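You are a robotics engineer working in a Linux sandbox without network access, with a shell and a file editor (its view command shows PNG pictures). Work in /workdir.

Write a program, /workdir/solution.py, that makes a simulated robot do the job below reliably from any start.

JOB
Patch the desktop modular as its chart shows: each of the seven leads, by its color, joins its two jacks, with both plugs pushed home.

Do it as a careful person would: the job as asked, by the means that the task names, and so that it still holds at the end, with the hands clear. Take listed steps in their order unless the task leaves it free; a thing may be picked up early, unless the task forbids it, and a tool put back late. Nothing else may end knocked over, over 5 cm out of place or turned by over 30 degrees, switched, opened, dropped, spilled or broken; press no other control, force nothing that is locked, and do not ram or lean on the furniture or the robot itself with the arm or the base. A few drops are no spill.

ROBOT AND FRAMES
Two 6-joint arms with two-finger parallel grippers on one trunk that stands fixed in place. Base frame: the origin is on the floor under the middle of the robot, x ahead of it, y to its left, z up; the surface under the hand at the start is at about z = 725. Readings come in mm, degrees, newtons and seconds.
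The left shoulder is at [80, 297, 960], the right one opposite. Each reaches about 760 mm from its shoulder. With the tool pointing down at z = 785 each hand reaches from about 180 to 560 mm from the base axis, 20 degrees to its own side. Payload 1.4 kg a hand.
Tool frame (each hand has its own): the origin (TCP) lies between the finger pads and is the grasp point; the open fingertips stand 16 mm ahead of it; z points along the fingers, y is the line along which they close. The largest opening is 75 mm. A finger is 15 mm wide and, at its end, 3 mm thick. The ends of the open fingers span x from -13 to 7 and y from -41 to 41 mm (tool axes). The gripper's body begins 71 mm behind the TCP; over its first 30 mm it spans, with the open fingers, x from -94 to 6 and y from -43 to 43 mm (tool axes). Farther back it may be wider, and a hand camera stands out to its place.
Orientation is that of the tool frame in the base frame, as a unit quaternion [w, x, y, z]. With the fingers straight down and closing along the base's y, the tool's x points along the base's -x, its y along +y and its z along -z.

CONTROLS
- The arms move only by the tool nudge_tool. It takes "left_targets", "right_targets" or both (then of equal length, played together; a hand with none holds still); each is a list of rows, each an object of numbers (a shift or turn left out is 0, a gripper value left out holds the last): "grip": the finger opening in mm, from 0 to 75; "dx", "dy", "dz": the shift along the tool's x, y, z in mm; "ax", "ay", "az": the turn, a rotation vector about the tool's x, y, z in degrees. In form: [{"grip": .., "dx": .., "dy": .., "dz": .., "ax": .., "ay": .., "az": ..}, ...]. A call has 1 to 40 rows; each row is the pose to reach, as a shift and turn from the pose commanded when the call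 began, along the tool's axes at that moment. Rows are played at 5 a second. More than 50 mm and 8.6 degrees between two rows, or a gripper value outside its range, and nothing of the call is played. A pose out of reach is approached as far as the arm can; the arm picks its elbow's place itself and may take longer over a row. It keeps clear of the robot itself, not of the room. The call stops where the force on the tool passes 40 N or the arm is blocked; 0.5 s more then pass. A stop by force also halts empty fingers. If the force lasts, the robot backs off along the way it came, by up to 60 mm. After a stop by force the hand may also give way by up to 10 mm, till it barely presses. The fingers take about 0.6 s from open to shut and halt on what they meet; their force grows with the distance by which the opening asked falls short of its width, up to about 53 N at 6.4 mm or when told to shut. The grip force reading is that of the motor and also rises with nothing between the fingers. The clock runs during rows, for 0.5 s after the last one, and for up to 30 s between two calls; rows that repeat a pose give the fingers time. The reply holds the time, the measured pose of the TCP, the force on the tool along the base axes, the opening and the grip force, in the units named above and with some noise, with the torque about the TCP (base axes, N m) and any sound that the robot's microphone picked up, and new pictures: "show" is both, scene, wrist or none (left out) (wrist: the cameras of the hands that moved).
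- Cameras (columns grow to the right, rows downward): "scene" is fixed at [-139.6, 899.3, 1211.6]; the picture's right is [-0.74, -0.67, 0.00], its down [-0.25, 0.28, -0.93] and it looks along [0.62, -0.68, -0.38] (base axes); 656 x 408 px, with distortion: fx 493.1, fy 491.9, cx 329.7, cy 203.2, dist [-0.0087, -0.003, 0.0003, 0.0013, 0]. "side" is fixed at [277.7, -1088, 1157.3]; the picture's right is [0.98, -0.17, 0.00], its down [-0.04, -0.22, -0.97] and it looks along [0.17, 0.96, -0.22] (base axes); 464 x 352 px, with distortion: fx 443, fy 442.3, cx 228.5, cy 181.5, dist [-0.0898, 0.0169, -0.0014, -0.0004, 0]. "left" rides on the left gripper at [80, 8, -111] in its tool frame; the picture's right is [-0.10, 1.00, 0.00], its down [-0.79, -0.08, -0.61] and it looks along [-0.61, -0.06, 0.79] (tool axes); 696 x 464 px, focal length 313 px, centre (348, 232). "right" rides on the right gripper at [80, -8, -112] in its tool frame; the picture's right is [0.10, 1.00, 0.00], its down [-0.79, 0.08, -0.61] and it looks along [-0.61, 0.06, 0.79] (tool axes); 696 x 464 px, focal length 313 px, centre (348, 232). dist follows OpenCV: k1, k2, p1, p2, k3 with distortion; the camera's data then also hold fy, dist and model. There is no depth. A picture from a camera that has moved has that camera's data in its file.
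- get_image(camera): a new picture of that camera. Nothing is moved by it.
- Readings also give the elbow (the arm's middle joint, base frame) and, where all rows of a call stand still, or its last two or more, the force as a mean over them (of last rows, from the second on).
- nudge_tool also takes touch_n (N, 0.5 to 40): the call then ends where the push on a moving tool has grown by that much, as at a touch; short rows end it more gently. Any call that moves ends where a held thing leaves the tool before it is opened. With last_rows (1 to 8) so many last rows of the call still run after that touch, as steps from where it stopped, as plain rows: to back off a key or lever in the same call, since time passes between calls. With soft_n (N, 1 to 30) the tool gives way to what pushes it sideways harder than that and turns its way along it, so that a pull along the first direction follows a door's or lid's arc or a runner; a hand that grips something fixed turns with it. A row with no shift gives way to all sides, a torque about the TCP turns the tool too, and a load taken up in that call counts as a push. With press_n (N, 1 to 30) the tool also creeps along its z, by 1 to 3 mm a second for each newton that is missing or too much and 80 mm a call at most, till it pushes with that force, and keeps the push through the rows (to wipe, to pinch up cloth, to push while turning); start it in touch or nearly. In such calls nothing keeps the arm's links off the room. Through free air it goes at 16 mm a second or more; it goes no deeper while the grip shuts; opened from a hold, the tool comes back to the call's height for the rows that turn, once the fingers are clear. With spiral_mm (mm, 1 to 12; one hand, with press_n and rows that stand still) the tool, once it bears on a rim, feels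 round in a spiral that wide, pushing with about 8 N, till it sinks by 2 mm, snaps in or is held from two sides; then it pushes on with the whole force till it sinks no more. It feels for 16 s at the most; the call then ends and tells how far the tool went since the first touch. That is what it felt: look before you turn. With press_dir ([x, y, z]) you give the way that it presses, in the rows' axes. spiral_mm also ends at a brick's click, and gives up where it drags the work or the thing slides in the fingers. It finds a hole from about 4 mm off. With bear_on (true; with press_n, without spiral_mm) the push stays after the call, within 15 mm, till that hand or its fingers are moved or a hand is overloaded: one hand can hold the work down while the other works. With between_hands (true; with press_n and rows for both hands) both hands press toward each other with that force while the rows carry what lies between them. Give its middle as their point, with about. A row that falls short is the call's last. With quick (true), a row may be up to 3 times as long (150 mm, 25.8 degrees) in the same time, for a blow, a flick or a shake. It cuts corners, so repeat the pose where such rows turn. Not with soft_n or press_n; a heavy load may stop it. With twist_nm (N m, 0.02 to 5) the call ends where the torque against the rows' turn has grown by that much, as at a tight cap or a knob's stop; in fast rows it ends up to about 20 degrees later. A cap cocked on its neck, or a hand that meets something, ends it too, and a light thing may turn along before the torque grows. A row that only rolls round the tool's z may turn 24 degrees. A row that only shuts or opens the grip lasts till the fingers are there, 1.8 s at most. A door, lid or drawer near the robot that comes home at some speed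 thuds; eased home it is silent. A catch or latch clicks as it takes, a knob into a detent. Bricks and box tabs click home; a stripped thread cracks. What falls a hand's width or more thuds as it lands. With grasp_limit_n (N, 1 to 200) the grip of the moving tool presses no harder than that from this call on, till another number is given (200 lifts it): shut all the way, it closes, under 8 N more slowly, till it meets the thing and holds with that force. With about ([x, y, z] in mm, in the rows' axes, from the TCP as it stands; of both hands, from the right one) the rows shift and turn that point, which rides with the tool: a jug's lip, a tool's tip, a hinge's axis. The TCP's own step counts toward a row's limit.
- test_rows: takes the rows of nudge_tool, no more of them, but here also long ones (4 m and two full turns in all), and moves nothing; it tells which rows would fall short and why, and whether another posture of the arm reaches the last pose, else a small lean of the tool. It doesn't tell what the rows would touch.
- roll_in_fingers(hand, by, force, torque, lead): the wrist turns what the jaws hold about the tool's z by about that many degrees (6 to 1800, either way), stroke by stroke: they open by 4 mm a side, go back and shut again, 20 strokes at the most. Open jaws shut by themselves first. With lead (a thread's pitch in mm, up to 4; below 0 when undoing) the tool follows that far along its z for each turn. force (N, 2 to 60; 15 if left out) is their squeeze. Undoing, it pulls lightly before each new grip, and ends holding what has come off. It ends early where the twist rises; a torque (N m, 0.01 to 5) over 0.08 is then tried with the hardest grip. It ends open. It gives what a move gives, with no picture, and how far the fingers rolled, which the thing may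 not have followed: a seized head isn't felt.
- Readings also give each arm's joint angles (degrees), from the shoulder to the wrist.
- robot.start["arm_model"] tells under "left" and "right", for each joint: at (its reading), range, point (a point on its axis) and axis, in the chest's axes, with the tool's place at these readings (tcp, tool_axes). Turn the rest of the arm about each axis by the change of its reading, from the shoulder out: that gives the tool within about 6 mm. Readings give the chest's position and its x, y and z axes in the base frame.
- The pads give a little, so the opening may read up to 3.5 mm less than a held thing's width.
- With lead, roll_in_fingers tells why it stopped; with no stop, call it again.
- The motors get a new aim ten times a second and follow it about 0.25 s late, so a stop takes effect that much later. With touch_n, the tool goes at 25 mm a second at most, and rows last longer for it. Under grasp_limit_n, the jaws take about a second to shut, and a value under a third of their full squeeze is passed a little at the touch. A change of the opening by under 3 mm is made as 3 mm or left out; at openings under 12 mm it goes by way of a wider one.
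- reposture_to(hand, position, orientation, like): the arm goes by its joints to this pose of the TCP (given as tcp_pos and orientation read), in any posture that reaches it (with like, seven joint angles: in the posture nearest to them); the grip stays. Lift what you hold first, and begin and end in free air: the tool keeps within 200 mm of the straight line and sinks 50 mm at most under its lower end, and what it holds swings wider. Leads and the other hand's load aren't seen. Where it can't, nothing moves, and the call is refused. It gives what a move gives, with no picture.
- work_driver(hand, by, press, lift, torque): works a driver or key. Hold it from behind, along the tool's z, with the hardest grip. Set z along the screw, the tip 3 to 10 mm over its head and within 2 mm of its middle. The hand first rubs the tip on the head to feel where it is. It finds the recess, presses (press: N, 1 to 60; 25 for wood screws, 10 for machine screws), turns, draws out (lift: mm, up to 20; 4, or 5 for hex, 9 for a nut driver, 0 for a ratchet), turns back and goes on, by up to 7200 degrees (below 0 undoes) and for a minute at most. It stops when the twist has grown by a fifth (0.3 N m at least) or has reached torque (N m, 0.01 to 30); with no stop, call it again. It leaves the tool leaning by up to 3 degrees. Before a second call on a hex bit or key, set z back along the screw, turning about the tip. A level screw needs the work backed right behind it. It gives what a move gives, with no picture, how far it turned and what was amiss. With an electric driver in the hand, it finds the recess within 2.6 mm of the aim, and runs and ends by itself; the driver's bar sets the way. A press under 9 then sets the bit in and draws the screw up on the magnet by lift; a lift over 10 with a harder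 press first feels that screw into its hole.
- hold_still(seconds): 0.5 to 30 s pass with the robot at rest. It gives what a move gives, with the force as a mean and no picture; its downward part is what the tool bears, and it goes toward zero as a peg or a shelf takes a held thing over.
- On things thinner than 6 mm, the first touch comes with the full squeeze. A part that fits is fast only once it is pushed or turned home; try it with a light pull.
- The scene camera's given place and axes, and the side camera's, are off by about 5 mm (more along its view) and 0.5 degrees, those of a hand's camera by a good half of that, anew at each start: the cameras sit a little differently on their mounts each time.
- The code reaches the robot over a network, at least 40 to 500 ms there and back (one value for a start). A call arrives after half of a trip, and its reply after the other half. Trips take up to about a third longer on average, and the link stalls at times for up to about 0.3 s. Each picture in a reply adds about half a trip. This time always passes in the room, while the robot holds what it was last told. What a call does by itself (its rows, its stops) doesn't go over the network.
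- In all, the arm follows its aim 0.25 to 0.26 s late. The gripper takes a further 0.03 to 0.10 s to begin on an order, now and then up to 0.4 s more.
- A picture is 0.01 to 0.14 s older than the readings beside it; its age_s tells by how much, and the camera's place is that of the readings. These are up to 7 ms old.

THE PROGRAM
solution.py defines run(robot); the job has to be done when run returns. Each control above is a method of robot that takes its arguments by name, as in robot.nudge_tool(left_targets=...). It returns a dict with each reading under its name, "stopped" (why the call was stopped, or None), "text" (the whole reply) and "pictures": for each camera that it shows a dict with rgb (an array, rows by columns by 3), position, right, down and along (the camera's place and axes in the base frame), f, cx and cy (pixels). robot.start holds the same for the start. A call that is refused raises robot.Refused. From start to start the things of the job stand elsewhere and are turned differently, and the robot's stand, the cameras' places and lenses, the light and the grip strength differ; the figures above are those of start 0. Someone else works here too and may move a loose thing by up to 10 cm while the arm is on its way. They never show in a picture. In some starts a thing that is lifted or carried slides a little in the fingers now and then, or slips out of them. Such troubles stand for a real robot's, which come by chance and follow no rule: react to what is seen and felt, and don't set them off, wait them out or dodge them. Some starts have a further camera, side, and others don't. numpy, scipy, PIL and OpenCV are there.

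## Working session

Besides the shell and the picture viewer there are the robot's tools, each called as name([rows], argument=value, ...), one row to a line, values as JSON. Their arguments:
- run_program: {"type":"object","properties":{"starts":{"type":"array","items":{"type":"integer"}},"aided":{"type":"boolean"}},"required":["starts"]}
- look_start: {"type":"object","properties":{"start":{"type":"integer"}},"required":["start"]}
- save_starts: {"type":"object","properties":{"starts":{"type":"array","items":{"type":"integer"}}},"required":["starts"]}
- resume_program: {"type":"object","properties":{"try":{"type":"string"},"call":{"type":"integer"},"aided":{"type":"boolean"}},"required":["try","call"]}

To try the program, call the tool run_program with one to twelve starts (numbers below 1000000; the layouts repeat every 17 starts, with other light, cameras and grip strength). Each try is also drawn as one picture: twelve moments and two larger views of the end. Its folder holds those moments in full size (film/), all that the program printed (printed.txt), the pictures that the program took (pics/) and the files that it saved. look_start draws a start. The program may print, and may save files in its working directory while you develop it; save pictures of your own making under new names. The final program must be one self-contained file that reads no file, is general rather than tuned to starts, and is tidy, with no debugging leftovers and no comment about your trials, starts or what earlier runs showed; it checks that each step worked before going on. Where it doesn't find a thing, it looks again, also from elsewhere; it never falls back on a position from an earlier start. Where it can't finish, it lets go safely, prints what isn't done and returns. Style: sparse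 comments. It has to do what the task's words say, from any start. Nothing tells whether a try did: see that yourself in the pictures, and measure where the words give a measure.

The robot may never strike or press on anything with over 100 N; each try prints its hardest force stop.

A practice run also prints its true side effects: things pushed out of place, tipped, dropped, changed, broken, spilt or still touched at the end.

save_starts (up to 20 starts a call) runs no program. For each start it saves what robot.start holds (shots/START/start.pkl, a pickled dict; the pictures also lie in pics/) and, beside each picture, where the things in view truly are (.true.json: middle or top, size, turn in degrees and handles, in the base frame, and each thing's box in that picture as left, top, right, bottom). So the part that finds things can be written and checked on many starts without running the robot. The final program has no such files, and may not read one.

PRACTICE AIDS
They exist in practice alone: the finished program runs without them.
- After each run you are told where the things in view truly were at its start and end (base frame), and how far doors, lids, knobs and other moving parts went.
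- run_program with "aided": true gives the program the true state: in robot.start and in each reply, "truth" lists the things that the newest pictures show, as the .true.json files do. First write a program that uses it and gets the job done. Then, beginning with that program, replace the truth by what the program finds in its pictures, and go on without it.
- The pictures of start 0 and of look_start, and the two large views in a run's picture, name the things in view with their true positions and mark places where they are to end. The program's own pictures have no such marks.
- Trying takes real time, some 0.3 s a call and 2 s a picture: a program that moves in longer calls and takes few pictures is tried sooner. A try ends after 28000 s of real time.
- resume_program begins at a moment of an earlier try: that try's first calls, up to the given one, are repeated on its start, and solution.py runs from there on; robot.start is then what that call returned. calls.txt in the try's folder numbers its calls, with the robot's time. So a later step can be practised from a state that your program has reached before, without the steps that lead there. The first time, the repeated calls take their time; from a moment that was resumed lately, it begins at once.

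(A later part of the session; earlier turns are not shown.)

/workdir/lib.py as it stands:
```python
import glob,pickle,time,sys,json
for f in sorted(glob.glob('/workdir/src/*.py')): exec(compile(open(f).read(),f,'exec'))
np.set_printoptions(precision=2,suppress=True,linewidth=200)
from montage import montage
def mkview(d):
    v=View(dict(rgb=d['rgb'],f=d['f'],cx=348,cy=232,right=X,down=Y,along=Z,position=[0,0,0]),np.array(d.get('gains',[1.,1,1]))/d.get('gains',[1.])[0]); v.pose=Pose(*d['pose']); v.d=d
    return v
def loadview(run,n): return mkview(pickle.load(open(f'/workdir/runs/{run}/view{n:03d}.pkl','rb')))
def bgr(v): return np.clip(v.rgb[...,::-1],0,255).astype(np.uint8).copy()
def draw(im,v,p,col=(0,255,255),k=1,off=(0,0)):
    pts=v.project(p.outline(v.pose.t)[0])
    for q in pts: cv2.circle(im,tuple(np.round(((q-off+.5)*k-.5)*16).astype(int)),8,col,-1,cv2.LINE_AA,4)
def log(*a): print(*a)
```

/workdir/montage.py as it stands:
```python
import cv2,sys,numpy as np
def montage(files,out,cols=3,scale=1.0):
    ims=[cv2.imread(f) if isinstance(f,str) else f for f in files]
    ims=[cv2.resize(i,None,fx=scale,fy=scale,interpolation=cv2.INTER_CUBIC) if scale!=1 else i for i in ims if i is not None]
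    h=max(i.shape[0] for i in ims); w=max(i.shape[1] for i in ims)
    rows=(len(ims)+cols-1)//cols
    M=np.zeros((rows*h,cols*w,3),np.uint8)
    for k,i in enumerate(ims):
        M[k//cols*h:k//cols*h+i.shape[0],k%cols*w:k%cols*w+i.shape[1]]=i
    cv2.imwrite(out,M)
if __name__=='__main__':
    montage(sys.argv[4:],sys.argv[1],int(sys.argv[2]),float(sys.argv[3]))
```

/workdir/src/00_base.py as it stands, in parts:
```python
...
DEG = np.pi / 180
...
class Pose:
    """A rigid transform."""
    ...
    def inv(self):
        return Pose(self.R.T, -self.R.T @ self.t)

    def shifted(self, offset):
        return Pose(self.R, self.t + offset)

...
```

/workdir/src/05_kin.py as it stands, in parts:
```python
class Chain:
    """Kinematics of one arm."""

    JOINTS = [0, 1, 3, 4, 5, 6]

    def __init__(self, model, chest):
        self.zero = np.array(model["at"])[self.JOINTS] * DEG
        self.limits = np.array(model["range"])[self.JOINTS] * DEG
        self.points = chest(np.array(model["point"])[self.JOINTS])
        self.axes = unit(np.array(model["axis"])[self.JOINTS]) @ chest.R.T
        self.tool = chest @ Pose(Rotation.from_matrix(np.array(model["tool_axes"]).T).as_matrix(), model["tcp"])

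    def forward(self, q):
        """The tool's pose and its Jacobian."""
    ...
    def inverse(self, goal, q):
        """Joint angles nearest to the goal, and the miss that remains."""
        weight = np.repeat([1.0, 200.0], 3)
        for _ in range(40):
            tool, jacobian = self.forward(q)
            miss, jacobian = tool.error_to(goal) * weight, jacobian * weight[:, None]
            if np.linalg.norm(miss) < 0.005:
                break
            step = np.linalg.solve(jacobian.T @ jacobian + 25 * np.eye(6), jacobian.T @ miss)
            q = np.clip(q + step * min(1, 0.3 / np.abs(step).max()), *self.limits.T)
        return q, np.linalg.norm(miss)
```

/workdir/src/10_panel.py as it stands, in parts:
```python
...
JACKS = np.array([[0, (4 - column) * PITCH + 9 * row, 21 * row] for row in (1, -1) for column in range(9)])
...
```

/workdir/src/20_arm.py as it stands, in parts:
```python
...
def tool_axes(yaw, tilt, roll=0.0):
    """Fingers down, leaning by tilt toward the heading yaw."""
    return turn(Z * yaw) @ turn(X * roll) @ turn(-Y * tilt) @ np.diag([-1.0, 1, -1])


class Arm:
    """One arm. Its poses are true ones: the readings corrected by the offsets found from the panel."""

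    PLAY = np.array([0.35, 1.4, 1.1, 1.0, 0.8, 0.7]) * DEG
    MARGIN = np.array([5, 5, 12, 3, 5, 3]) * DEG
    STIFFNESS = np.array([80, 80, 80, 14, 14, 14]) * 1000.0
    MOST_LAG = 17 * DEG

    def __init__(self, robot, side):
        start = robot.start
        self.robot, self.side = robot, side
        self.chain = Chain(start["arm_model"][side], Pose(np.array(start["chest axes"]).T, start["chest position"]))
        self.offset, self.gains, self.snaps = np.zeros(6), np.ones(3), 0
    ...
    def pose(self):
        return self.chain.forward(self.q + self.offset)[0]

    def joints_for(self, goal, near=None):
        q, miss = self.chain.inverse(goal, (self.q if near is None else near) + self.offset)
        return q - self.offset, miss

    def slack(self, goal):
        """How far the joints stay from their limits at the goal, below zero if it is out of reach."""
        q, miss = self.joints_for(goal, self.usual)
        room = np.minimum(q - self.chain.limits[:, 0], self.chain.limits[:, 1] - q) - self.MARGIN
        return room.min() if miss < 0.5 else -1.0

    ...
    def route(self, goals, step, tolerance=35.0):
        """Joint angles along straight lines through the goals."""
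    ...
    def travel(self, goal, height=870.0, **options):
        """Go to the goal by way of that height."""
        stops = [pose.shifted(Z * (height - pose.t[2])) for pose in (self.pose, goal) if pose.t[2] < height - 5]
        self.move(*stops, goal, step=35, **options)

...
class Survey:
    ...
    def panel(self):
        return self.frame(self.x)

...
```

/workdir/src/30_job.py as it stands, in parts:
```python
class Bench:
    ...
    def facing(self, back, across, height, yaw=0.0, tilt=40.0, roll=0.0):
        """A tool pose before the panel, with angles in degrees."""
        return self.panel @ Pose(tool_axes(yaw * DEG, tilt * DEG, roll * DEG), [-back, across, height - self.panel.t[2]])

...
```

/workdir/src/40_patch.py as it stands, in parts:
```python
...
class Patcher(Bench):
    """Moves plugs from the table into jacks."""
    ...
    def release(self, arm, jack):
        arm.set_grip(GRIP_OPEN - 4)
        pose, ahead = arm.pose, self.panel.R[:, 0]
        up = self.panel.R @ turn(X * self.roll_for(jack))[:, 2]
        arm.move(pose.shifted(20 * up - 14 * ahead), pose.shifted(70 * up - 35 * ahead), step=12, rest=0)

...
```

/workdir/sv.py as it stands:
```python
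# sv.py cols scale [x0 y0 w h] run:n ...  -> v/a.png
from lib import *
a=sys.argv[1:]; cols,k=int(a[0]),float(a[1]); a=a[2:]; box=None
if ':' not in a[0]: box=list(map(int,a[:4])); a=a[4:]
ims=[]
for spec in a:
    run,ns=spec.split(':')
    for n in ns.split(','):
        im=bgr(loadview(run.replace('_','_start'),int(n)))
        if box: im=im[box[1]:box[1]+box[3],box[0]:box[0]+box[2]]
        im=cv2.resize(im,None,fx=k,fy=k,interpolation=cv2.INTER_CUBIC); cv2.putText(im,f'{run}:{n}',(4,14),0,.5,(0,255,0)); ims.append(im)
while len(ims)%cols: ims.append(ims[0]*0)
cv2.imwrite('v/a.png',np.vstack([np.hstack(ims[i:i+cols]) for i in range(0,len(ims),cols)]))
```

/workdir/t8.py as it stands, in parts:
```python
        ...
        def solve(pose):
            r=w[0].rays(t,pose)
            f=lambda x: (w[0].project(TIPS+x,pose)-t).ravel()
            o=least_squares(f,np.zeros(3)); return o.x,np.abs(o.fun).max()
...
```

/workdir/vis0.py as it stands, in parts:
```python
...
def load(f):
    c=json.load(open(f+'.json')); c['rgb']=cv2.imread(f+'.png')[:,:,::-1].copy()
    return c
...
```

```bash
cd /workdir; for s in 101 102 103 104 105 106; do echo == $s $(grep -c 'ENTER False' runs/014_start$s/log.txt) $(grep -c 'ENTER True' runs/014_start$s/log.txt); grep TRIAL runs/014_start$s/log.txt | sed 's/TRIAL //; s/true pitch.yaw//; s/  */ /g' | head -${N:-9}; done; echo;  grep TRIAL runs/014_start105/log.txt | sed 's/TRIAL //; s/true pitch.yaw//; s/  */ /g' | tail -15
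```

```text
== 101 22 21
yaw+ 12 99 [11.14 -0.04 1.06] [10.68 0.44 -0.23] tilt 32.4 33.1 [-2.35 1.18]
wroll 12 5.0 [16.15 -1.37 -0.51] [15.57 0.2 -0.29] tilt 30.6 29.8 [-0.17 -0.32]
wforce 12 99 [8.9 0.96 1.68] [ 8.8 0.49 -0.22] tilt 25.5 26.0 [-2.17 0.18]
left 12 99 [ 9.82 0.69 -0.14] [ 9.41 0.45 -0.45] tilt 25.8 25.2 [-0.42 -0.03]
pitch+ 12 99 [ 3.7 -0.31 2.21] [ 3.82 0.52 -0.4 ] tilt 23.7 25.2 [-4.93 -0.44]
right 12 99 [8.44 0.69 0.44] [ 7.68 0.3 -0.95] tilt 25.0 25.8 [-2.1 -0.01]
none 12 99 [ 7.39 1.07 -0.69] [ 6.32 0.39 -0.82] tilt 24.9 24.7 [-1.02 -0.02]
up 12 99 [ 3.79 -0.44 0.53] [ 3.69 0.43 -0.99] tilt 23.8 24.4 [-2.29 -0.16]
yaw- 12 99 [ 4.99 0.39 -0.01] [ 4.55 0.47 -0.64] tilt 23.9 24.2 [-1.38 -1.08]
== 102 27 22
wangle 12 5.0 [17.28 -0.09 -0.91] [16.02 -0.11 -0.16] tilt 32.4 31.1 [ 1.1 -1. ]
left 12 8.75 [16.22 0.11 0.7 ] [15.72 0.17 -0.24] tilt 27.8 27.8 [-0.3 -0.18]
pitch- 12 8.75 [16.85 0.55 1.5 ] [16.33 0.09 0.04] tilt 30.9 31.7 [ 1.05 -0.35]
right 12 8.75 [16.49 -0.91 1.28] [15.88 -0.02 0.05] tilt 27.0 27.1 [-0.27 -0.35]
pitch+ 12 99 [6.69 0.35 1.94] [ 5.86 0.03 -0.21] tilt 22.8 23.7 [-4.46 -0.67]
none 12 99 [ 8.69 -0.06 1.36] [8.27 0.18 0.37] tilt 22.6 22.4 [-1. -0.26]
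down 12 99 [6.86 0.91 1.1 ] [ 6.3 0.35 -0.24] tilt 21.6 22.0 [-1.47 0.01]
wroll 12 99 [8.73 0.12 4.27] [ 8.29 -0.32 0.17] tilt 21.0 24.7 [-5.51 -1.24]
yaw+ 12 99 [11.04 0.87 1.31] [9.9 0.15 0.08] tilt 23.4 23.9 [-1.84 1.19]
== 103 3 24
none 12 6.25 [14.32 0.99 1.2 ] [14.2 0.17 0.41] tilt 32.2 32.2 [-0.47 0.14]
yaw+ 12 15.0 [14.86 1.98 0.29] [14.98 0.4 -0.25] tilt 28.8 29.1 [-0.97 1.83]
wangle 12 99 [11.12 0.06 1.24] [10.64 0.28 -0.09] tilt 22.8 23.7 [-2. 0.35]
left 12 99 [7.61 1.44 1.19] [7.7 0.42 0.82] tilt 21.1 20.6 [-0.61 0.1 ]
yaw- 12 99 [6.57 0.74 2.28] [6.6 0.24 1.03] tilt 19.7 19.9 [-1.37 -0.82]
wroll 12 99 [10.26 1.28 3.71] [9.61 0.2 0.06] tilt 19.8 22.8 [-4.19 -0.05]
right 12 99 [11.82 1.62 0.36] [11.04 0.16 -0.44] tilt 21.8 22.3 [-1.59 -0.09]
wforce 12 99 [10.6 2.39 2.8 ] [ 9.97 0.22 -0.23] tilt 20.1 22.5 [-3.34 -0.1 ]
up 12 99 [10.23 -0.31 1.58] [ 9.98 0.26 -0.22] tilt 20.7 22.0 [-2.35 0. ]
== 104 5 24
down 12 7.5 [15.43 -0.05 1.21] [15.08 0.16 -0.09] tilt 32.1 32.6 [-0.76 -0.01]
yaw- 12 99 [11.16 0.27 0.54] [10.87 -0.13 -0.02] tilt 31.3 31.0 [-0.98 -2.48]
pitch+ 12 99 [11.56 0.1 0.02] [11.47 0.09 -0.81] tilt 30.7 30.4 [-3.59 0.02]
up 12 5.0 [12.45 0.43 0.56] [11.68 0.12 -0. ] tilt 29.7 29.5 [-0.09 -0.12]
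wangle 12 5.0 [13.01 -0.13 0.91] [12.71 0.03 -0.28] tilt 29.5 29.4 [ 0.25 -1.5 ]
wroll 12 5.0 [19.12 -0.71 0.06] [18.28 0.11 0.09] tilt 29.4 28.5 [ 0.72 -0.1 ]
left 12 5.0 [12.55 -0.2 0.26] [12.33 0.21 -0.47] tilt 28.1 28.0 [-0.66 -0.08]
none 12 8.75 [12.5 0.2 0.32] [12.15 0.13 -0.42] tilt 27.9 27.8 [-0.86 -0.13]
right 12 10.0 [12.48 -0.15 0.61] [11.95 0.03 -0.2 ] tilt 27.7 27.4 [-0.53 -0.1 ]
== 105 71 7
wforce 12 7.5 [17.3 0.98 -0.13] [16.01 0.17 -0.52] tilt 33.2 33.3 [-0.31 -0.14]
up 12 15.0 [14.16 1.53 1.76] [14.13 0.2 -0.41] tilt 29.7 31.6 [-2.7 0. ]
pitch- 12 15.0 [5.69 0.12 1.51] [ 5.56 0.27 -0.35] tilt 23.7 24.6 [-0.6 0.17]
pitch+ 12 99 [0.26 2.43 0.75] [-0.43 0.28 -0.13] tilt 23.4 23.7 [-4.14 0.07]
yaw- 12 99 [6.19 3.01 2.6 ] [6. 0.16 0.13] tilt 23.5 25.3 [-2.85 -0.77]
wroll 12 99 [9.7 1. 3.7] [9.53 0.03 0.11] tilt 24.2 27.2 [-4.19 -0.25]
right 12 10.0 [12.62 -0.03 1.11] [11.8 0.01 -0.12] tilt 26.4 26.9 [-1.12 0.01]
== 106 13 24
yaw+ 12 15.0 [15.27 0.12 1.2 ] [14.92 0.44 0.19] tilt 32.2 32.3 [-0.83 1.63]
down 12 10.0 [17.54 2.85 0.98] [17.12 0.18 -0.15] tilt 26.7 26.9 [-0.34 0.23]
pitch- 12 7.5 [13.07 0.36 2.47] [12.27 0.08 -0.11] tilt 22.5 24.1 [0.28 0.17]
right 12 99 [11.67 -0.54 1.19] [10.98 -0.04 -0.47] tilt 22.1 23.3 [-2.06 0.32]
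wforce 12 99 [10.62 0.24 0.65] [ 9.74 0.21 -0.09] tilt 20.9 20.8 [-1.03 0. ]
none 12 99 [10.25 0.02 3.69] [ 9.36 0.07 -0.09] tilt 18.9 21.4 [-3.06 -0.29]
pitch+ 12 99 [10.45 0.95 3.02] [ 9.8 0.12 -0.47] tilt 20.0 22.8 [-5.31 -0.44]
up 12 99 [11. 0.17 3.35] [10.4 0.11 -0.33] tilt 21.5 24.2 [-3.7 0.1]
wroll 12 5.0 [12.78 -0.18 -0.12] [11.81 -0.12 -0.84] tilt 22.2 22.5 [-1.92 0.02]

wforce 12 7.5 [17.3 0.98 -0.13] [16.01 0.17 -0.52] tilt 33.2 33.3 [-0.31 -0.14]
up 12 15.0 [14.16 1.53 1.76] [14.13 0.2 -0.41] tilt 29.7 31.6 [-2.7 0. ]
pitch- 12 15.0 [5.69 0.12 1.51] [ 5.56 0.27 -0.35] tilt 23.7 24.6 [-0.6 0.17]
pitch+ 12 99 [0.26 2.43 0.75] [-0.43 0.28 -0.13] tilt 23.4 23.7 [-4.14 0.07]
yaw- 12 99 [6.19 3.01 2.6 ] [6. 0.16 0.13] tilt 23.5 25.3 [-2.85 -0.77]
wroll 12 99 [9.7 1. 3.7] [9.53 0.03 0.11] tilt 24.2 27.2 [-4.19 -0.25]
right 12 10.0 [12.62 -0.03 1.11] [11.8 0.01 -0.12] tilt 26.4 26.9 [-1.12 0.01]
```

```bash
cd /workdir
show(){ awk -v pat="$2" '$0~"^PATCH"{p=($0~pat)} p' runs/013_start$1/log.txt | grep -v cand | grep -E "PATCH|hover|held|local|ENTER|creep 0" | head -${3:-48} | sed 's/  */ /g; s/pred.*seen//' | cut -c1-150; }; show 101 "993 white" 23; show 103 "1762 red" 23; show 104 "1729 blue" 23
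```

```text
PATCH 993 white 17 right [ -86.3 -309.44 -36.99] -55 [28, 34] roll 0
 hover 93 white [ -88.18 -307.45 -36.88] yaw -54.9 pitch 1.6 moved [-1.73 2.12 0.11]
 held 94 12.5  [ 0.47 0.18 10.85] [-41.26 0.32 38.41] f0.9 r1.0 t0.4
 held 95 12.5  [ 0.36 0.21 11.24] [-41.39 0.26 38.75] f0.3 r1.0 t0.7
 local True [-0.76 -2.3 -0.04]
 creep 0 [-2.87 -1.58 -5.26] [-1. -1.1 -3.2]
 ENTER False [ 0.71 -5.84 -18.76]
 held 96 12.5  [ 0.5 0.18 11.1 ] [-41.07 0.22 38.88] f0.7 r1.0 t0.8
 local True [-1.53 -1.99 -0.91]
 creep 0 [-4.08 -3.7 -8.26] [-3.5 -1.3 1.5]
 ENTER False [ 1.13 -8.52 -18.56]
 held 97 12.5  [ 0.41 0.17 11.23] [-41.06 0.12 39.16] f0.6 r1.0 t1.0
 local True [-1.23 -2.2 -0.3 ]
 creep 0 [-2.51 -1.93 -5.47] [-0.8 -0.9 -1.9]
 ENTER False [ 2.94 -3.1 -3.38]
 held 98 12.5  [ 0.4 0.19 11.24] [-41.28 0.19 38.86] f0.6 r1.0 t0.8
 local True [-1.25 -2.21 -1.11]
 creep 0 [-3. -1.22 -6.81] [-1.1 -0.4 -1.5]
 ENTER False [ 1.06 -5.16 -12.9 ]
 held 99 12.5  [ 0.59 0.17 10.99] [-41.01 0.19 38.73] f0.6 r1.0 t0.9
 local True [-0.84 -2.24 -0.3 ]
 creep 0 [-2.29 -2.35 -5.24] [-2.7 -0.3 -1.6]
 ENTER False [ 0.33 -11.9 -16.56]
PATCH 1762 red 11 left [-174.32 391.81 -29.83] 60 [35, -57] roll -12
 hover 133 red [-170.91 392.29 -32.84] yaw 59.0 pitch -0.2 moved [ 3.45 -0.12 -3. ]
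 held 134 12.5  [ 0.71 0.05 12.74] [-41.24 0.01 39.95] f1.0 r1.0 t0.6
 held 135 12.5  [ 0.8 0.09 12.7 ] [-41.18 -0.06 39.85] f1.0 r1.0 t0.6
 local True [-0.02 -0.77 -0.37]
 creep 0 [-1.66 -0.33 0.11] [-4.1 -0.2 2.3]
 ENTER False [-0.03 0.72 2. ]
 held 136 12.5  [ 0.77 0.09 12.81] [-41.05 0.04 40.22] f1.0 r1.0 t0.7
 local True [-0.13 -0.41 -0.43]
 creep 0 [-0.86 0.09 -0.69] [-3.7 -0.5 1.3]
 ENTER False [0.31 1.71 1.9 ]
 held 137 12.5  [ 0.82 0.14 12.75] [-40.63 0.11 40.7 ] f1.0 r1.0 t0.9
 local True [-0.26 -0.28 -0.54]
 creep 0 [-1.29 0.53 -1.88] [-3.8 0.2 1.1]
 ENTER False [-0.6 0.11 2.73]
 held 138 12.5  [ 0.82 0.08 12.73] [-40.89 -0.09 40.31] f1.0 r1.0 t0.8
 local True [ 0.21 -0.51 -0.81]
 creep 0 [-1.7 -0.08 -0.38] [-4.9 0.7 1.9]
 ENTER False [2.48 2.93 1.14]
 held 139 12.5  [ 0.84 0.06 12.74] [-40.77 -0.1 40.45] f1.0 r1.0 t0.8
 local True [-0.16 -0.46 -0.63]
 creep 0 [-2.19 0.96 -1.73] [-3.5 0.4 1.1]
 ENTER False [-0.61 1.68 2.99]
PATCH 1729 blue 15 left [-68.13 369.57 -35.21] 75 [15, -57] roll 24
 hover 119 blue [-68.88 369.34 -35.08] yaw 77.0 pitch -2.1 moved [-0.72 -0.3 0.13]
 held 120 12.5  [-1.11 0. 11.41] [-43.75 0.03 37.52] f0.8 r0.9 t0.2
 held 121 12.5  [-1. -0.06 11.22] [-43.64 -0.09 37.33] f0.9 r0.8 t0.2
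 local True [1.65 1.17 2.78]
 creep 0 [-0.96 0.75 -0.36] [-4.3 2.5 1.2]
 ENTER False [ 0.82 0.53 13.64]
 held 122 12.5  [-1.18 0.01 11.52] [-44.06 0. 37.23] f0.9 r0.9 t0.0
 local True [1.71 1.24 2.05]
 creep 0 [-2.08 0.93 1.24] [-5.3 5.9 1.3]
 ENTER False [ 0.67 0.16 10.71]
 held 123 12.5  [-1.09 -0.01 11.38] [-43.72 0.01 37.51] f0.8 r0.9 t0.1
 local True [1.86 1.48 2.11]
 creep 0 [-0.71 -1.52 0.25] [-6.3 5.2 0.3]
 ENTER False [ 0.24 -0.92 9.27]
 held 124 12.5  [-1.18 -0. 11.52] [-44.03 -0.05 37.29] f0.9 r0.9 t0.7
 local True [2.31 1.16 3.54]
 creep 0 [-1.56 -0.23 -0.37] [-8.8 7.4 1. ]
 ENTER False [0.17 0.57 6.33]
 held 125 12.5  [-1.16 0. 11.51] [-43.9 -0.01 37.45] f0.7 r0.9 t0.2
 local True [1.68 1.55 2.22]
 creep 0 [-1.31 -0.89 -1.9 ] [-7.8 6.7 0.7]
 ENTER False [0.35 0.31 6.37]
```

```bash
cd /workdir; show(){ awk -v pat="$2" '$0~"^PATCH"{p=($0~pat)} p' runs/013_start$1/log.txt | grep -v cand | sed -n "$3p" | sed 's/  */ /g; s/pred.*seen//' | cut -c1-150; }; show 101 "993 white" 8,24; show 103 "1762 red" 9,26; show 104 "1729 blue" 9,24; python3 sv.py 3 .8 013_101:95 013_103:136 013_104:122
```

```text
 local True [-0.76 -2.3 -0.04]
 creep -10 [-9.75 -1.85 -1.98] [-1.9 1.3 -2.4]
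 creep -7.5 [-7.6 -0.94 -0.41] [-2.5 -0.4 -2.3]
 creep -5 [-7.07 -3.24 -9.42] [-3.1 -1.5 1.4]
 creep -2.5 [-3.05 -1.8 -5.76] [-0.9 -0.2 -1.8]
 creep 0 [-2.87 -1.58 -5.26] [-1. -1.1 -3.2]
 press 3 0.0 [ -0.64 -3.28 -10.64] [-4.2 -1.4 1.3]
 press 3 0.5 [ 0.28 -3.09 -9.45] [-3.5 -0.3 -1.9]
 press 3 0.5 [ 0.5 -3.27 -9.36] [-4.6 -1. -2.6]
 press 3 1.5 [ 0.72 -3.5 -8.92] [-4.4 0.4 -2.2]
 press 3 2.5 [ 0.8 -3.39 -8.55] [-4.3 -0.7 -3.2]
 press 3 3.5 [ 1.12 -3.55 -8.26] [-5.1 -0.5 -3.9]
 press 3 4.5 [ 1.2 -3.4 -7.45] [-5.4 -0.6 -3.1]
 press 3 0.0 [ -0.33 -4.7 -12.45] [-8.5 -0.8 2.3]
 press 5 0.0 [ 0.43 -5.54 -15.75] [-10.5 -0.2 3.2]
 press 6 0.0 [ 0.71 -5.84 -18.76] [-11.1 -0.2 2.8]
 ENTER False [ 0.71 -5.84 -18.76]
 creep -10 [-11.25 1.62 -1.1 ] [-0.5 0.2 -3.3]
 creep -7.5 [-8.37 1.96 1.06] [-4.5 -0.4 1.2]
 creep -5 [-3.84 0.62 0.35] [-3.7 0.1 1.4]
 creep -2.5 [-2.42 0.63 -0.24] [-4. -0.4 1. ]
 creep 0 [-1.66 -0.33 0.11] [-4.1 -0.2 2.3]
 press 3 0.0 [0.1 0.1 0.74] [-5.8 1.4 1.3]
 press 3 0.5 [0.58 1. 1.54] [-2.1 -0.4 -5.7]
 press 3 0.5 [0.56 1.1 1.74] [-2.1 -0.2 -5.4]
 press 3 1.5 [0.63 1.36 2.03] [-1.5 0.3 -6.2]
 press 3 2.5 [0.13 1.52 2.34] [-1.3 0.5 -6.9]
 press 3 3.5 [0.19 1.74 2.64] [-1.6 0. -8.2]
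 press 3 0.0 [-0.7 0.74 1.83] [-6.4 -0.3 0.2]
 press 5 0.0 [-0.31 0.69 2.01] [-7.3 -0.1 0. ]
 press 6 0.0 [-0.03 0.72 2. ] [-8.5 0.9 -0.4]
 ENTER False [-0.03 0.72 2. ]
 held 136 12.5  [ 0.77 0.09 12.81] [-41.05 0.04 40.22] f1.0 r1.0 t0.7
 local True [-0.13 -0.41 -0.43]
 creep -10 [-10.13 0.89 -0.57] [-0.8 0.4 -3.7]
 creep -10 [-7.04 -1.66 7.8 ] [-6.2 6.3 1.3]
 creep -7.5 [-9.7 1.33 -3.09] [-6.4 6.4 0.3]
 creep -5 [-5.71 3.68 -2.42] [-7.4 7. 0.8]
 creep -2.5 [-2.87 0.71 0.14] [-7.7 7.2 2.1]
 creep 0 [-0.96 0.75 -0.36] [-4.3 2.5 1.2]
 press 3 0.0 [-0.55 1.7 0.05] [-8.6 5.3 0.4]
 press 3 0.5 [0.37 1.4 2.34] [ 0.9 -3.6 -3.4]
 press 3 0.5 [0.16 1.65 2.22] [-4.4 1.8 -3.5]
 press 3 1.5 [-0.08 1.3 5.92] [ 2.2 -5.6 -2.5]
 press 3 0.0 [-0.55 0.13 12.73] [-11. 6.6 1.1]
 press 5 0.0 [ 0.31 0.63 13.54] [-10.4 5.6 0.6]
 press 6 0.0 [ 0.82 0.53 13.64] [-7.3 -0.2 -0.7]
 ENTER False [ 0.82 0.53 13.64]
 held 122 12.5  [-1.18 0.01 11.52] [-44.06 0. 37.23] f0.9 r0.9 t0.0
 local True [1.71 1.24 2.05]
 creep -10 [-7.76 1.31 -0.38] [-6.8 6.3 1.3]
```

View /workdir/v/a.png

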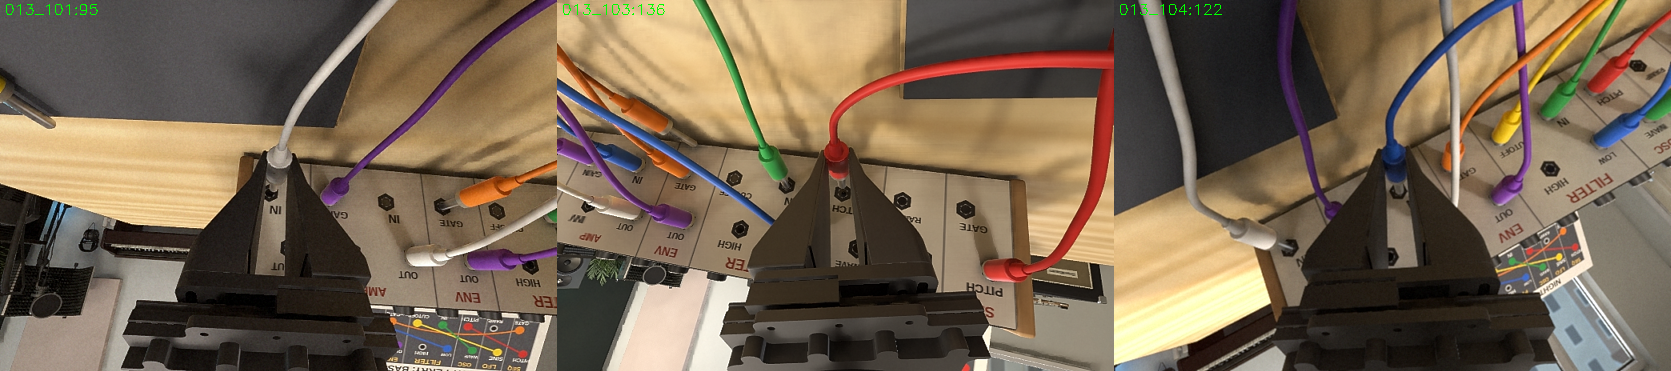

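```bash
cd /workdir; ls runs/014_start105 | grep -v view | head; sed -n '200,204p' runs/014_start105/calls.txt | cut -c1-400; grep -E "held|local|ENTER|creep 0" runs/014_start105/log.txt | sed 's/  */ /g; s/pred.*seen//' | sed -n '70,94p'
```

```text
calls.txt
film
film.png
log.txt
pics
printed.txt
solution.py
200 231.6 s nudge_tool
201 232.6 s nudge_tool
202 233.9 s nudge_tool
203 234.0 s get_image
204 236.1 s nudge_tool
 creep 0 [-6.45 0.36 0.1 ] [-12.2 2.2 6.5]
 ENTER False [-3.06 1.03 4.35]
 held 31 12.5  [4.67 0.23 7.63] [-42.53 0.26 24.13] f0.9 r0.7 t0.2
 local True [-1.63 1.32 -1.18]
 creep 0 [-5.14 -0.62 1.02] [-12.6 -1.6 7.6]
 ENTER False [-2.73 -1.82 5.14]
 held 32 12.5  [4.71 0.23 7.6 ] [-42.5 0.27 24.06] f0.8 r0.8 t0.4
 local True [-1.31 1.95 -0.78]
 creep 0 [-6.34 -0.22 0.44] [-13.9 -1.1 8.3]
 ENTER False [-3.33 -2.45 4.6 ]
 held 33 12.5  [4.74 0.23 7.55] [-42.45 0.26 24.09] f0.9 r0.7 t0.3
 local True [-1.64 1.81 -0.95]
 creep 0 [-5.69 -1.3 0.86] [-10.1 -1.8 5.4]
 ENTER False [-2.82 -3.79 5.58]
 held 34 12.5  [4.8 0.23 7.44] [-42.34 0.26 24.11] f0.9 r0.8 t0.6
 local True [-1.62 2.04 -0.63]
 creep 0 [-5.19 -0.06 0.49] [-11.8 1.7 6.6]
 ENTER False [-3.2 0.02 4.73]
 held 35 12.5  [4.87 0.24 7.35] [-42.28 0.27 23.98] f0.9 r0.8 t0.2
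 local True [-1.62 1.75 -0.84]
 creep 0 [-6.21 0.1 0.39] [-12.1 -1. 6.7]
 ENTER False [-2.93 -1.54 5.41]
 held 36 12.5  [4.86 0.24 7.34] [-42.3 0.24 23.96] f0.9 r0.7 t0.2
 local True [-1.67 1.06 -0.71]
 creep 0 [-4.68 -0.34 0.98] [-13.9 -0.1 7.4]
```

```bash
cd /workdir; for s in 101 103 104 105 106; do grep -B6 -E "^PATCH.*(white|orange).* (-?1[2-9][0-9]) \[" runs/013_start$s/log.txt | grep -E "cand|PATCH" | sed 's/  */ /g' | cut -c1-120 | tail -4; echo; done; cat lib.py | head -40; cat t13.py
```

```text
 cand 87 white [-328.63 -281.18 -40.73] 21 b0.1 c0.0 p0.3 f0.0 r0.1 t0.8 True
 cand 87 white [-105.3 -285.29 -37.85] 125 b0.9 c0.2 p0.6 f0.2 r1.0 t0.1 True
 cand 88 white [-105.17 -285.04 -38.87] 124 b1.0 c0.6 p0.6 f0.7 r1.0 t0.3 True
PATCH 849 white 17 left [-105.17 -285.04 -38.87] 124 [-57, -57] roll 0

PATCH 325 orange 9 left [-68.06 -66.53 -34.44] 180 [-57, -57] roll 0
 cand 38 orange [-70.15 -70.28 -28.36] -170 b0.6 c0.3 p0.4 f0.1 r0.7 t0.2 True
 cand 39 orange [-66.24 -67.21 -36.29] 180 b0.8 c0.8 p0.6 f0.2 r1.0 t0.2 True
PATCH 335 orange 9 left [-66.24 -67.21 -36.29] 180 [-57, -57] roll 0

 cand 52 white [-120.82 -541.68 -39.57] -113 b0.0 c0.0 p0.0 f0.3 r0.0 t0.0 True
 cand 52 white [ -17.09 -486.42 -40.06] 107 b0.0 c0.4 p0.0 f0.0 r0.0 t0.0 True
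 cand 52 white [ -15.03 -472.37 -40.09] 107 b0.0 c0.0 p0.1 f0.0 r0.0 t0.0 True
PATCH 592 white 17 left [-143.74 -233.07 -39.03] 133 [-57, -57] roll 0

 cand 63 white [-117.86 -271.77 -34.61] 133 b1.0 c0.3 p0.8 f0.9 r1.0 t0.7 True
PATCH 73 white 17 right [-117.86 -271.77 -34.61] 133 [-57, 13] roll 0

PATCH 690 white 6 left [-129.89 -292.53 -37.22] -179 [-57, -57] roll 0
 cand 71 white [-128.58 -293.81 -37.51] -180 b1.0 c0.8 p0.6 f0.8 r1.0 t0.5 True
 cand 71 white [ -90.87 -329. -40.25] 1 b1.0 c0.8 p0.9 f0.9 r0.7 t0.9 True
PATCH 690 white 6 left [-128.58 -293.81 -37.51] -180 [-57, -57] roll 0

import glob,pickle,time,sys,json
for f in sorted(glob.glob('/workdir/src/*.py')): exec(compile(open(f).read(),f,'exec'))
np.set_printoptions(precision=2,suppress=True,linewidth=200)
from montage import montage
def mkview(d):
    v=View(dict(rgb=d['rgb'],f=d['f'],cx=348,cy=232,right=X,down=Y,along=Z,position=[0,0,0]),np.array(d.get('gains',[1.,1,1]))/d.get('gains',[1.])[0]); v.pose=Pose(*d['pose']); v.d=d
    return v
def loadview(run,n): return mkview(pickle.load(open(f'/workdir/runs/{run}/view{n:03d}.pkl','rb')))
def bgr(v): return np.clip(v.rgb[...,::-1],0,255).astype(np.uint8).copy()
def draw(im,v,p,col=(0,255,255),k=1,off=(0,0)):
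    pts=v.project(p.outline(v.pose.t)[0])
    for q in pts: cv2.circle(im,tuple(np.round(((q-off+.5)*k-.5)*16).astype(int)),8,col,-1,cv2.LINE_AA,4)
def log(*a): print(*a)
from lib import *
import re
def Q(q): return ' '.join(f'{k[0]}{x:.1f}' for k,x in q.items())
def vec(l): return [np.array(x.split(),float) for x in re.findall(r'\[([-0-9. e+]+)\]',l)]
E=[]
for s in (0,2,3,16):
    run=f'009_start{s}'; L=open(f'runs/{run}/log.txt').read().split('\n')
    c=[l for l in L if l.startswith('calibrated')][-1]; P=Pose(turn(Z*float(c.split(']')[1].split()[0])*DEG),vec(c)[0]); table=P.t[2]-55
    for n in (9,10,17) if s==16 else (10,):
        v=loadview(run,n); t=time.time(); out={}
        for c in COLOURS:
            for g in spot_plugs(v,c,table+15):
                x,y,_=P.inv()(g.point)
                if x>-15: continue
                p,q=fit_plug([v],g,c,lying(g))
                if convincing(q): out.setdefault(c,[]).append((round(P.inv()(p.point)[1]),has_colour(v,p,c)))
        print(s,n,out,round(time.time()-t,1))
    for l in L:
        if l.startswith(' hover'):
            n,c=int(l.split()[1]),l.split()[2]; v=loadview(run,n); ref=vec(l)[0]; best=None
            for g in spot_plugs(v,c,table+15):
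                p,q=fit_plug([v],g,c,lying(g,8,3*DEG)); d=P.inv()(p.point)-ref
                if best is None or np.linalg.norm(d)<np.linalg.norm(best[0]): best=(d,q,p)
            if best is None: print(s,n,c,'none'); continue
            E.append(np.r_[best[0],ref[2]])
            if not convincing(best[1]) or not has_colour(v,best[2],c) or c=='white' or np.abs(best[0]).max()>3: print(s,n,c,best[0],ref[2],Q(best[1]),has_colour(v,best[2],c))
E=np.array(E); E=E[np.abs(E[:,:3]).max(1)<8]; print(len(E),E.mean(0),E.std(0),(E[:,2]+E[:,3]).std())
```

```bash
cd /workdir; python3 sv.py 3 .8 013_101:88 013_103:39 013_106:71 013_102:142 013_104:159 013_105:118
```

```text
(no output)
```

View /workdir/v/a.png

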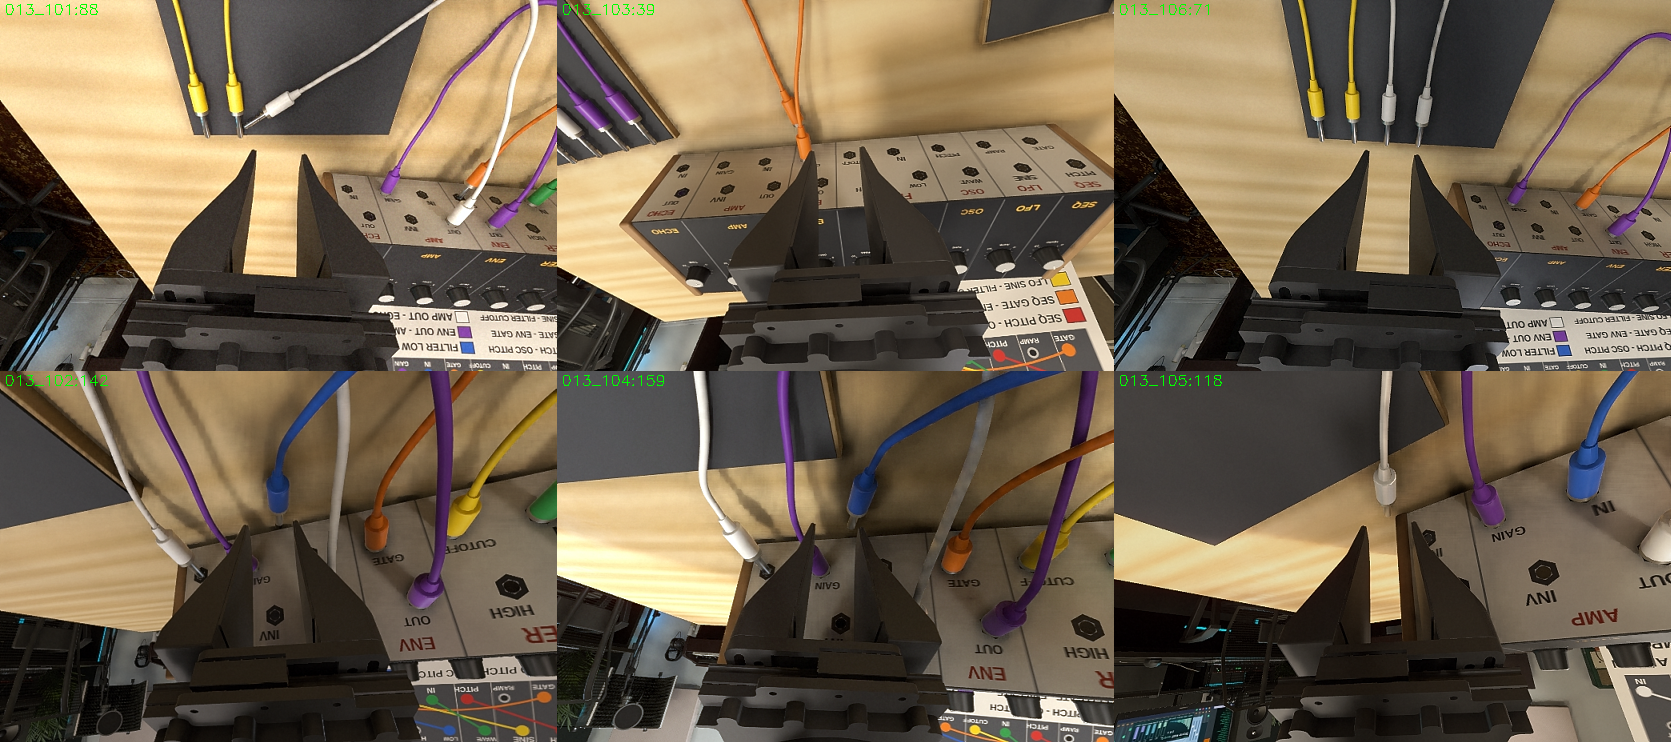

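```bash
cd /workdir; awk '$0~"^PATCH"{p=($0~"1209 yellow")} p' runs/013_start101/log.txt | grep -v cand | tail -12 | sed 's/  */ /g' | cut -c1-160; grep -B8 "left arm cannot reach" runs/013_start103/log.txt | head -9 | sed 's/  */ /g' | cut -c1-160; ls shots | head -30 | tr '\n' ' '; python3 - <<'E'
from lib import *
s=pickle.load(open('shots/0/start.pkl','rb'))
print(np.array(s['arm_model']['left']['range']), s['left_joint angles'])
for r,n in (('013_start101',106),('013_start103',140),('013_start103',141)):
    d=loadview(r,n).d; print(d['side'],d['q']/DEG,d['tool'][1])
E
```

```text
 creep 0 [-0.32 -0.08 0.33] [-5.8 -7.7 -1.9]
 press 3 0.0 [ 7.31 -0.82 -2.05] [-7. -5.8 0.9]
 ENTER True [ 7.31 -0.82 -2.05]
 home 5.0 [11.52 -1.5 -0.87] [-12. -6.4 1.9] [-1.37 0.84 -1.56 -1.96 2.47 -0.49]
 home 5.0 [12.3 -1.43 -0.89] [-13.4 -7.2 2.6] [-1.67 0.79 -1.35 -2.8 2.41 -0.37]
 home 7.5 [18.35 -1.61 -0.52] [-10.4 -4.2 2.8] [-1.9 -0.04 -0.5 -4.24 3.63 -0.22]
 home 7.5 [19.06 -2.11 -0.88] [-15.5 -6.4 3. ] [-2.35 0.48 -1.57 -4.45 3.42 -0.73]
 home 10.0 [19.91 -2.66 -0.47] [-16.9 -5.8 2.3] [-2.99 0.2 -1.67 -6.17 4.62 -0.68]
 home 12.5 [20.85 -3.37 -0.28] [-19.8 -5.4 1.9] [-3.6 -0.3 -1.36 -8.25 5.86 -0.54]
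 home 15.0 [21.89 -3.87 0.16] [-17.7 0.1 2.1] [-4.23 -0.48 -1.69 -9.79 7.09 -0.59]
 HOME False 13 17.5 [17.43 -0.36 -1.34] [-10. -8.3 1. ]
TROUBLE the right arm cannot reach its goal
 cand 146 yellow [ -30.53 -387.71 -40.62] 2 b0.5 c0.4 p0.8 f0.8 r0.8 t0.9 True
 cand 146 yellow [ -28.76 -420.47 -39.65] 1 b0.4 c0.2 p0.2 f1.0 r0.4 t0.7 True
 cand 147 yellow [ -31.17 -382.71 -36.06] -2 b0.8 c0.7 p0.8 f0.7 r1.0 t1.0 True
 cand 147 yellow [ -21.07 -423.51 -39.47] -1 b0.5 c0.4 p0.6 f1.0 r0.9 t0.9 True
 cand 149 yellow [ -24.97 -417.65 -31.63] -2 b0.5 c1.0 p0.8 f0.7 r0.8 t1.0 True
 cand 149 yellow [ -30.98 -380.98 -31.5 ] -3 b0.5 c1.0 p0.7 f0.7 r0.7 t0.8 True
 cand 153 yellow [ -40.94 -381.03 -35.03] -1 b1.0 c1.0 p1.0 f0.9 r0.8 t0.9 True
 cand 153 yellow [ -37.72 -417.51 -31.64] -2 b0.8 c1.0 p0.3 f0.2 r0.9 t0.0 True
TROUBLE the left arm cannot reach its goal
0 1 10 11 12 13 14 15 16 2 3 4 5 6 7 8 9 [[-148.  173.]
 [ -88.  118.]
 [   0.    0.]
 [   2.  175.]
 [ -88.   88.]
 [   2.  178.]
 [-118.  118.]] [9.6, 4.5, 0.0, 96.3, 79.0, 90.4, 9.2]
right [ 50.62  63.13  58.06  46.7  123.72  48.74] [428.86  56.97 765.88]
left [ -5.26  31.34 123.74  -3.64  72.34  -7.3 ] [461.07 280.92 768.58]
left [  0.83  16.29 113.71  22.83  86.2   -9.36] [460.46 279.54 874.56]
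```

```bash
cd /workdir; tail -22 runs/013_start103/log.txt | grep -v cand | cut -c1-150; cat > t15.py <<'E'
from lib import *
class R: start=pickle.load(open('shots/16/start.pkl','rb'))
a=Arm(R,'right')
a.q=loadview('013_start101',106).d['q']
p=a.pose.shifted(X*30); a.q=a.joints_for(p)[0]; print(a.q/DEG,p.t)
for dz,dx in ((20,14),(70,35),(105,35)):
    g=p.shifted(Z*dz-X*dx); q,m=a.joints_for(g); print(q/DEG,m)
for n in range(145,156):
    try: d=loadview('013_start103',n).d; print(n,d['side'],d['q']/DEG,d['tool'][1])
    except Exception as e: break
E
python3 t15.py
```

```text
   home 10.0 [19.25  0.89  0.47] [-12.9   2.3   4.8] [ 0.69  0.69 -3.67 -6.75  0.62  0.69]
   home 12.5 [19.93  1.15  0.77] [-15.4   1.6   3.4] [ 0.75  0.49 -4.3  -8.58  0.56  0.71]
   home 15.0 [21.01  1.3   0.93] [-17.8   2.1   5.5] [  0.82   0.22  -4.63 -10.8    0.59   0.73]
   home 17.5 [21.61  1.29  1.34] [-20.1   1.8   3. ] [  0.91   0.05  -5.33 -12.61   0.64   0.72]
   home 20.0 [26.51  1.49  2.16] [-14.8   0.7  -1.2] [  0.85  -0.66  -5.02 -14.62   0.59   0.82]
   !! 1969.3 left [497.7 284.8 760. ] [-14.8   1.6  -1.8] ['heard: snap']
   home 20.0 [31.88  1.36  2.41] [-14.8   1.6  -1.8] [  0.81  -0.79  -5.19 -14.     0.57   0.96]
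  HOME True 11 20.0 [28.92  2.54  0.32] [-0.1  0.6  1. ]
  local True [-0.68 -0.13  0.01]
 GAP 142 red 11 [-0.74 -0.15 -0.18] b1.0 c1.0 p0.3 f1.0 r0.9 t0.0 False
TROUBLE the left arm cannot reach its goal
GAVE UP the left arm cannot reach its goal
[ 48.11  69.1   46.31  50.88 123.16  45.82] [467.79  57.62 772.08]
[ 49.26  64.45  50.83  51.73 123.43  47.15] 0.0002412044607190726
[ 51.05  57.5   52.64  58.04 123.81  49.25] 9.95821423824736e-05
[ 51.05  56.89  45.82  65.46 123.81  49.25] 0.0007347662544839555
145 left [ -8.76  25.05  95.45  57.63  88.39 -19.06] [404.94 353.31 886.86]
146 left [ 17.11  -5.99 131.22  52.08  90.66   5.94] [253.09 231.26 889.19]
147 left [ 47.57   9.23 116.72  53.52  93.2   36.38] [226.47  81.85 885.01]
148 left [-17.26   0.33 126.42  52.3   87.4  -27.77] [276.03 373.8  885.06]
149 left [51.73 55.78 43.86 78.85 93.38 40.3 ] [328.79 -90.31 887.41]
150 left [-27.56  40.37  71.74  66.69  86.85 -37.84] [428.96 500.44 885.18]
151 left [-40.28  19.64 103.37  56.17  85.75 -50.59] [304.3  524.24 885.14]
152 left [64.23 32.61 84.42 63.19 94.32 53.04] [200.82 -66.41 884.79]
153 right [ 12.85   4.34 121.72  47.05  91.99  19.06] [ 305.59 -243.4   882.71]
154 left [-45.66  59.98  35.69  78.11  77.67 -55.24] [423.91 654.31 886.83]
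```

```bash
cd /workdir; grep calibrated runs/013_start101/log.txt | cut -c1-200; cat > mock.py <<'E'
from lib import *
class R: start=pickle.load(open('shots/16/start.pkl','rb'))
def play(self,aims,grip=None,**k):
    self.aim=self.q=np.array(aims[-1]); return True
Arm.play=play
Arm.anchor=lambda self: setattr(self,'aim',self.q)
def bench(x,y,yaw):
    J=Patcher(R); J.survey.x[:4]=x,y,780,yaw*DEG; return J
E
cat > t15.py <<'E'
from mock import *
J=bench(498,64,-4); a=J.right
a.q=loadview('013_start101',106).d['q']; p=a.pose.shifted(X*30); a.q=a.joints_for(p)[0]
J.seated={5:'purple',13:'yellow'}
J.release(a,13); print(a.q/DEG,a.pose.t)
for aside, height, yaw in ((0, 875, 0), (45, 880, -15), (-45, 880, 15), (0, 905, 0)):
    g=J.facing(70, JACKS[13, 1] + aside, height, yaw, 30); print(a.slack(g)/DEG, a.joints_for(g,a.usual)[0]/DEG)
g=J.facing(70, JACKS[13, 1], 875, 0, 30)
a.travel(g); print(a.q/DEG)
E
python3 t15.py
```

```text
calibrated left 7 True [491.98  55.13 779.91] -5.5068422195501565 [-0.    0.05  0.7   2.56 -0.51 -6.67] [-1.22  0.76 -0.06]
calibrated right 13 True [497.24  62.78 779.64] -4.175526447919351 [ 0.61  0.45  0.4   0.79 -0.31  0.06] [-2.33  0.75  2.93]
[ 52.48  61.98  40.6   64.8  124.82  51.22] [435.15  78.37 858.61]
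35.37851967075422 [ 48.4   46.28  64.68  49.62 113.33  48.33]
-57.29577951308232 [ 51.99  66.15  26.36  76.34 118.19  68.12]
49.91372235318449 [ 43.77  33.96  85.05  35.09 105.69  29.11]
29.010668570104645 [ 48.4   45.67  58.93  55.99 113.33  48.33]
[ 48.05  44.88  65.78  48.62 112.53  47.63]
```

```bash
cd /workdir; cat > t15.py <<'E'
from mock import *
J=bench(557,199,6); a=J.left
for e in (2,6,10,14,18,22,26,30,35,40):
    q=np.array([0,50,e,60,90,0])*DEG; print(e,round(np.linalg.det(a.chain.forward(q)[1])/1e6,2),end='; ')
print()
a.q=np.array([-45.66,59.98,35.69,78.11,77.67,-55.24])*DEG
for place in [J.panel([-back, across, 0]) for back in (110, 240) for across in np.arange(-450, 451, 150)]:
    x,y,_=J.panel.inv()(place)
    for back, tilt in ((25, 5), (60, 15), (110, 25)):
        goal = J.facing(max(back - x, 70), y, 885, 0, tilt)
        if a.slack(goal)>0:
            try: p=a.route([goal],35); print('ok',round(p[:,2].min()/DEG),end=' ')
            except Trouble: print('BAD',place,a.route([goal],35,1e9)/DEG)
            break
try: print(a.route([a.pose.shifted(Z*35),Pose(tool_axes(0, 15 * DEG), [290, 440, 960])],35,1e9)/DEG)
except Trouble: print('park')
E
python3 t15.py
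```

```text
2 -6.07; 6 -4.12; 10 -2.04; 14 0.14; 18 2.4; 22 4.7; 26 7.02; 30 9.33; 35 12.16; 40 14.86; 
ok 36 ok 36 ok 36 ok 36 ok 36 ok 36 ok 36 ok 36 ok 36 ok 36 ok 36 ok 36 [[-45.66  59.98  35.69  78.11  77.67 -55.24]
 [-45.66  62.44  26.87  84.47  77.67 -55.24]
 [-45.66  67.81  12.15  88.    77.67 -55.23]
 [-44.75 118.     2.    88.    77.83 -53.14]
 [-43.89 118.     2.    88.    77.76 -51.13]
 [-42.82 118.     2.    88.    77.89 -48.81]
 [-41.6  118.     2.    88.    78.1  -46.34]
 [-40.21 118.     2.    88.    78.36 -43.72]
 [-38.65 118.     2.    88.    78.67 -40.92]
 [-36.87 118.     2.    88.    79.03 -37.91]
 [-34.84 118.     2.    88.    79.45 -34.66]]
```

```bash
cd /workdir; python3 - <<'E'
import re
def sub(f,a,b,n=1):
    s=open(f).read(); assert s.count(a)>=1,(f,a); open(f,'w').write(s.replace(a,b) if n==0 else s.replace(a,b,n))
sub('src/05_kin.py','''    JOINTS = [0, 1, 3, 4, 5, 6]
''','''    JOINTS = [0, 1, 3, 4, 5, 6]
    STRAIGHTEST_ELBOW = 20 * DEG
''')
sub('src/05_kin.py','''        self.points = chest''','''        self.limits[2, 0] = self.STRAIGHTEST_ELBOW
        self.points = chest''')
sub('src/05_kin.py','''            step = np.linalg.solve(jacobian.T @ jacobian + 25 * np.eye(6), jacobian.T @ miss)
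            q = np.clip(q + step * min(1, 0.3 / np.abs(step).max()), *self.limits.T)
''','''            for _ in range(3):
                step = np.linalg.solve(jacobian.T @ jacobian + 25 * np.eye(6), jacobian.T @ miss)
                barred = (q <= self.limits[:, 0]) & (step < 0) | (q >= self.limits[:, 1]) & (step > 0)
                if not barred.any():
                    break
                jacobian = jacobian * ~barred
            if np.abs(step).max() < 1e-6:
                break
            q = np.clip(q + step * min(1, 0.3 / np.abs(step).max()), *self.limits.T)
''')
sub('src/20_arm.py','MARGIN = np.array([5, 5, 12, 3, 5, 3])','MARGIN = np.array([5, 5, 4, 3, 5, 3])')
E
python3 t15.py | tail -12
```

```text
2 -6.07; 6 -4.12; 10 -2.04; 14 0.14; 18 2.4; 22 4.7; 26 7.02; 30 9.33; 35 12.16; 40 14.86; 
ok 36 ok 36 ok 36 ok 36 ok 36 ok 36 ok 36 ok 36 ok 36 ok 36 ok 36 ok 36 [[-45.66  59.98  35.69  78.11  77.67 -55.24]
 [-45.66  62.44  26.87  84.47  77.67 -55.24]
 [-45.55  64.13  20.    88.    77.85 -54.63]
 [-44.68  48.06  48.55  76.39  77.95 -52.91]
 [-43.55  38.11  64.42  69.68  78.29 -50.44]
 [-42.26  29.94  76.19  65.28  78.69 -47.81]
 [-40.77  22.55  85.81  62.22  79.17 -44.99]
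 [-39.02  15.58  94.    60.17  79.73 -41.93]
 [-36.95   8.84 101.05  58.99  80.42 -38.56]
 [-34.46   2.25 107.13  58.62  81.24 -34.81]
 [-31.45  -4.21 112.32  59.02  82.25 -30.55]]
```

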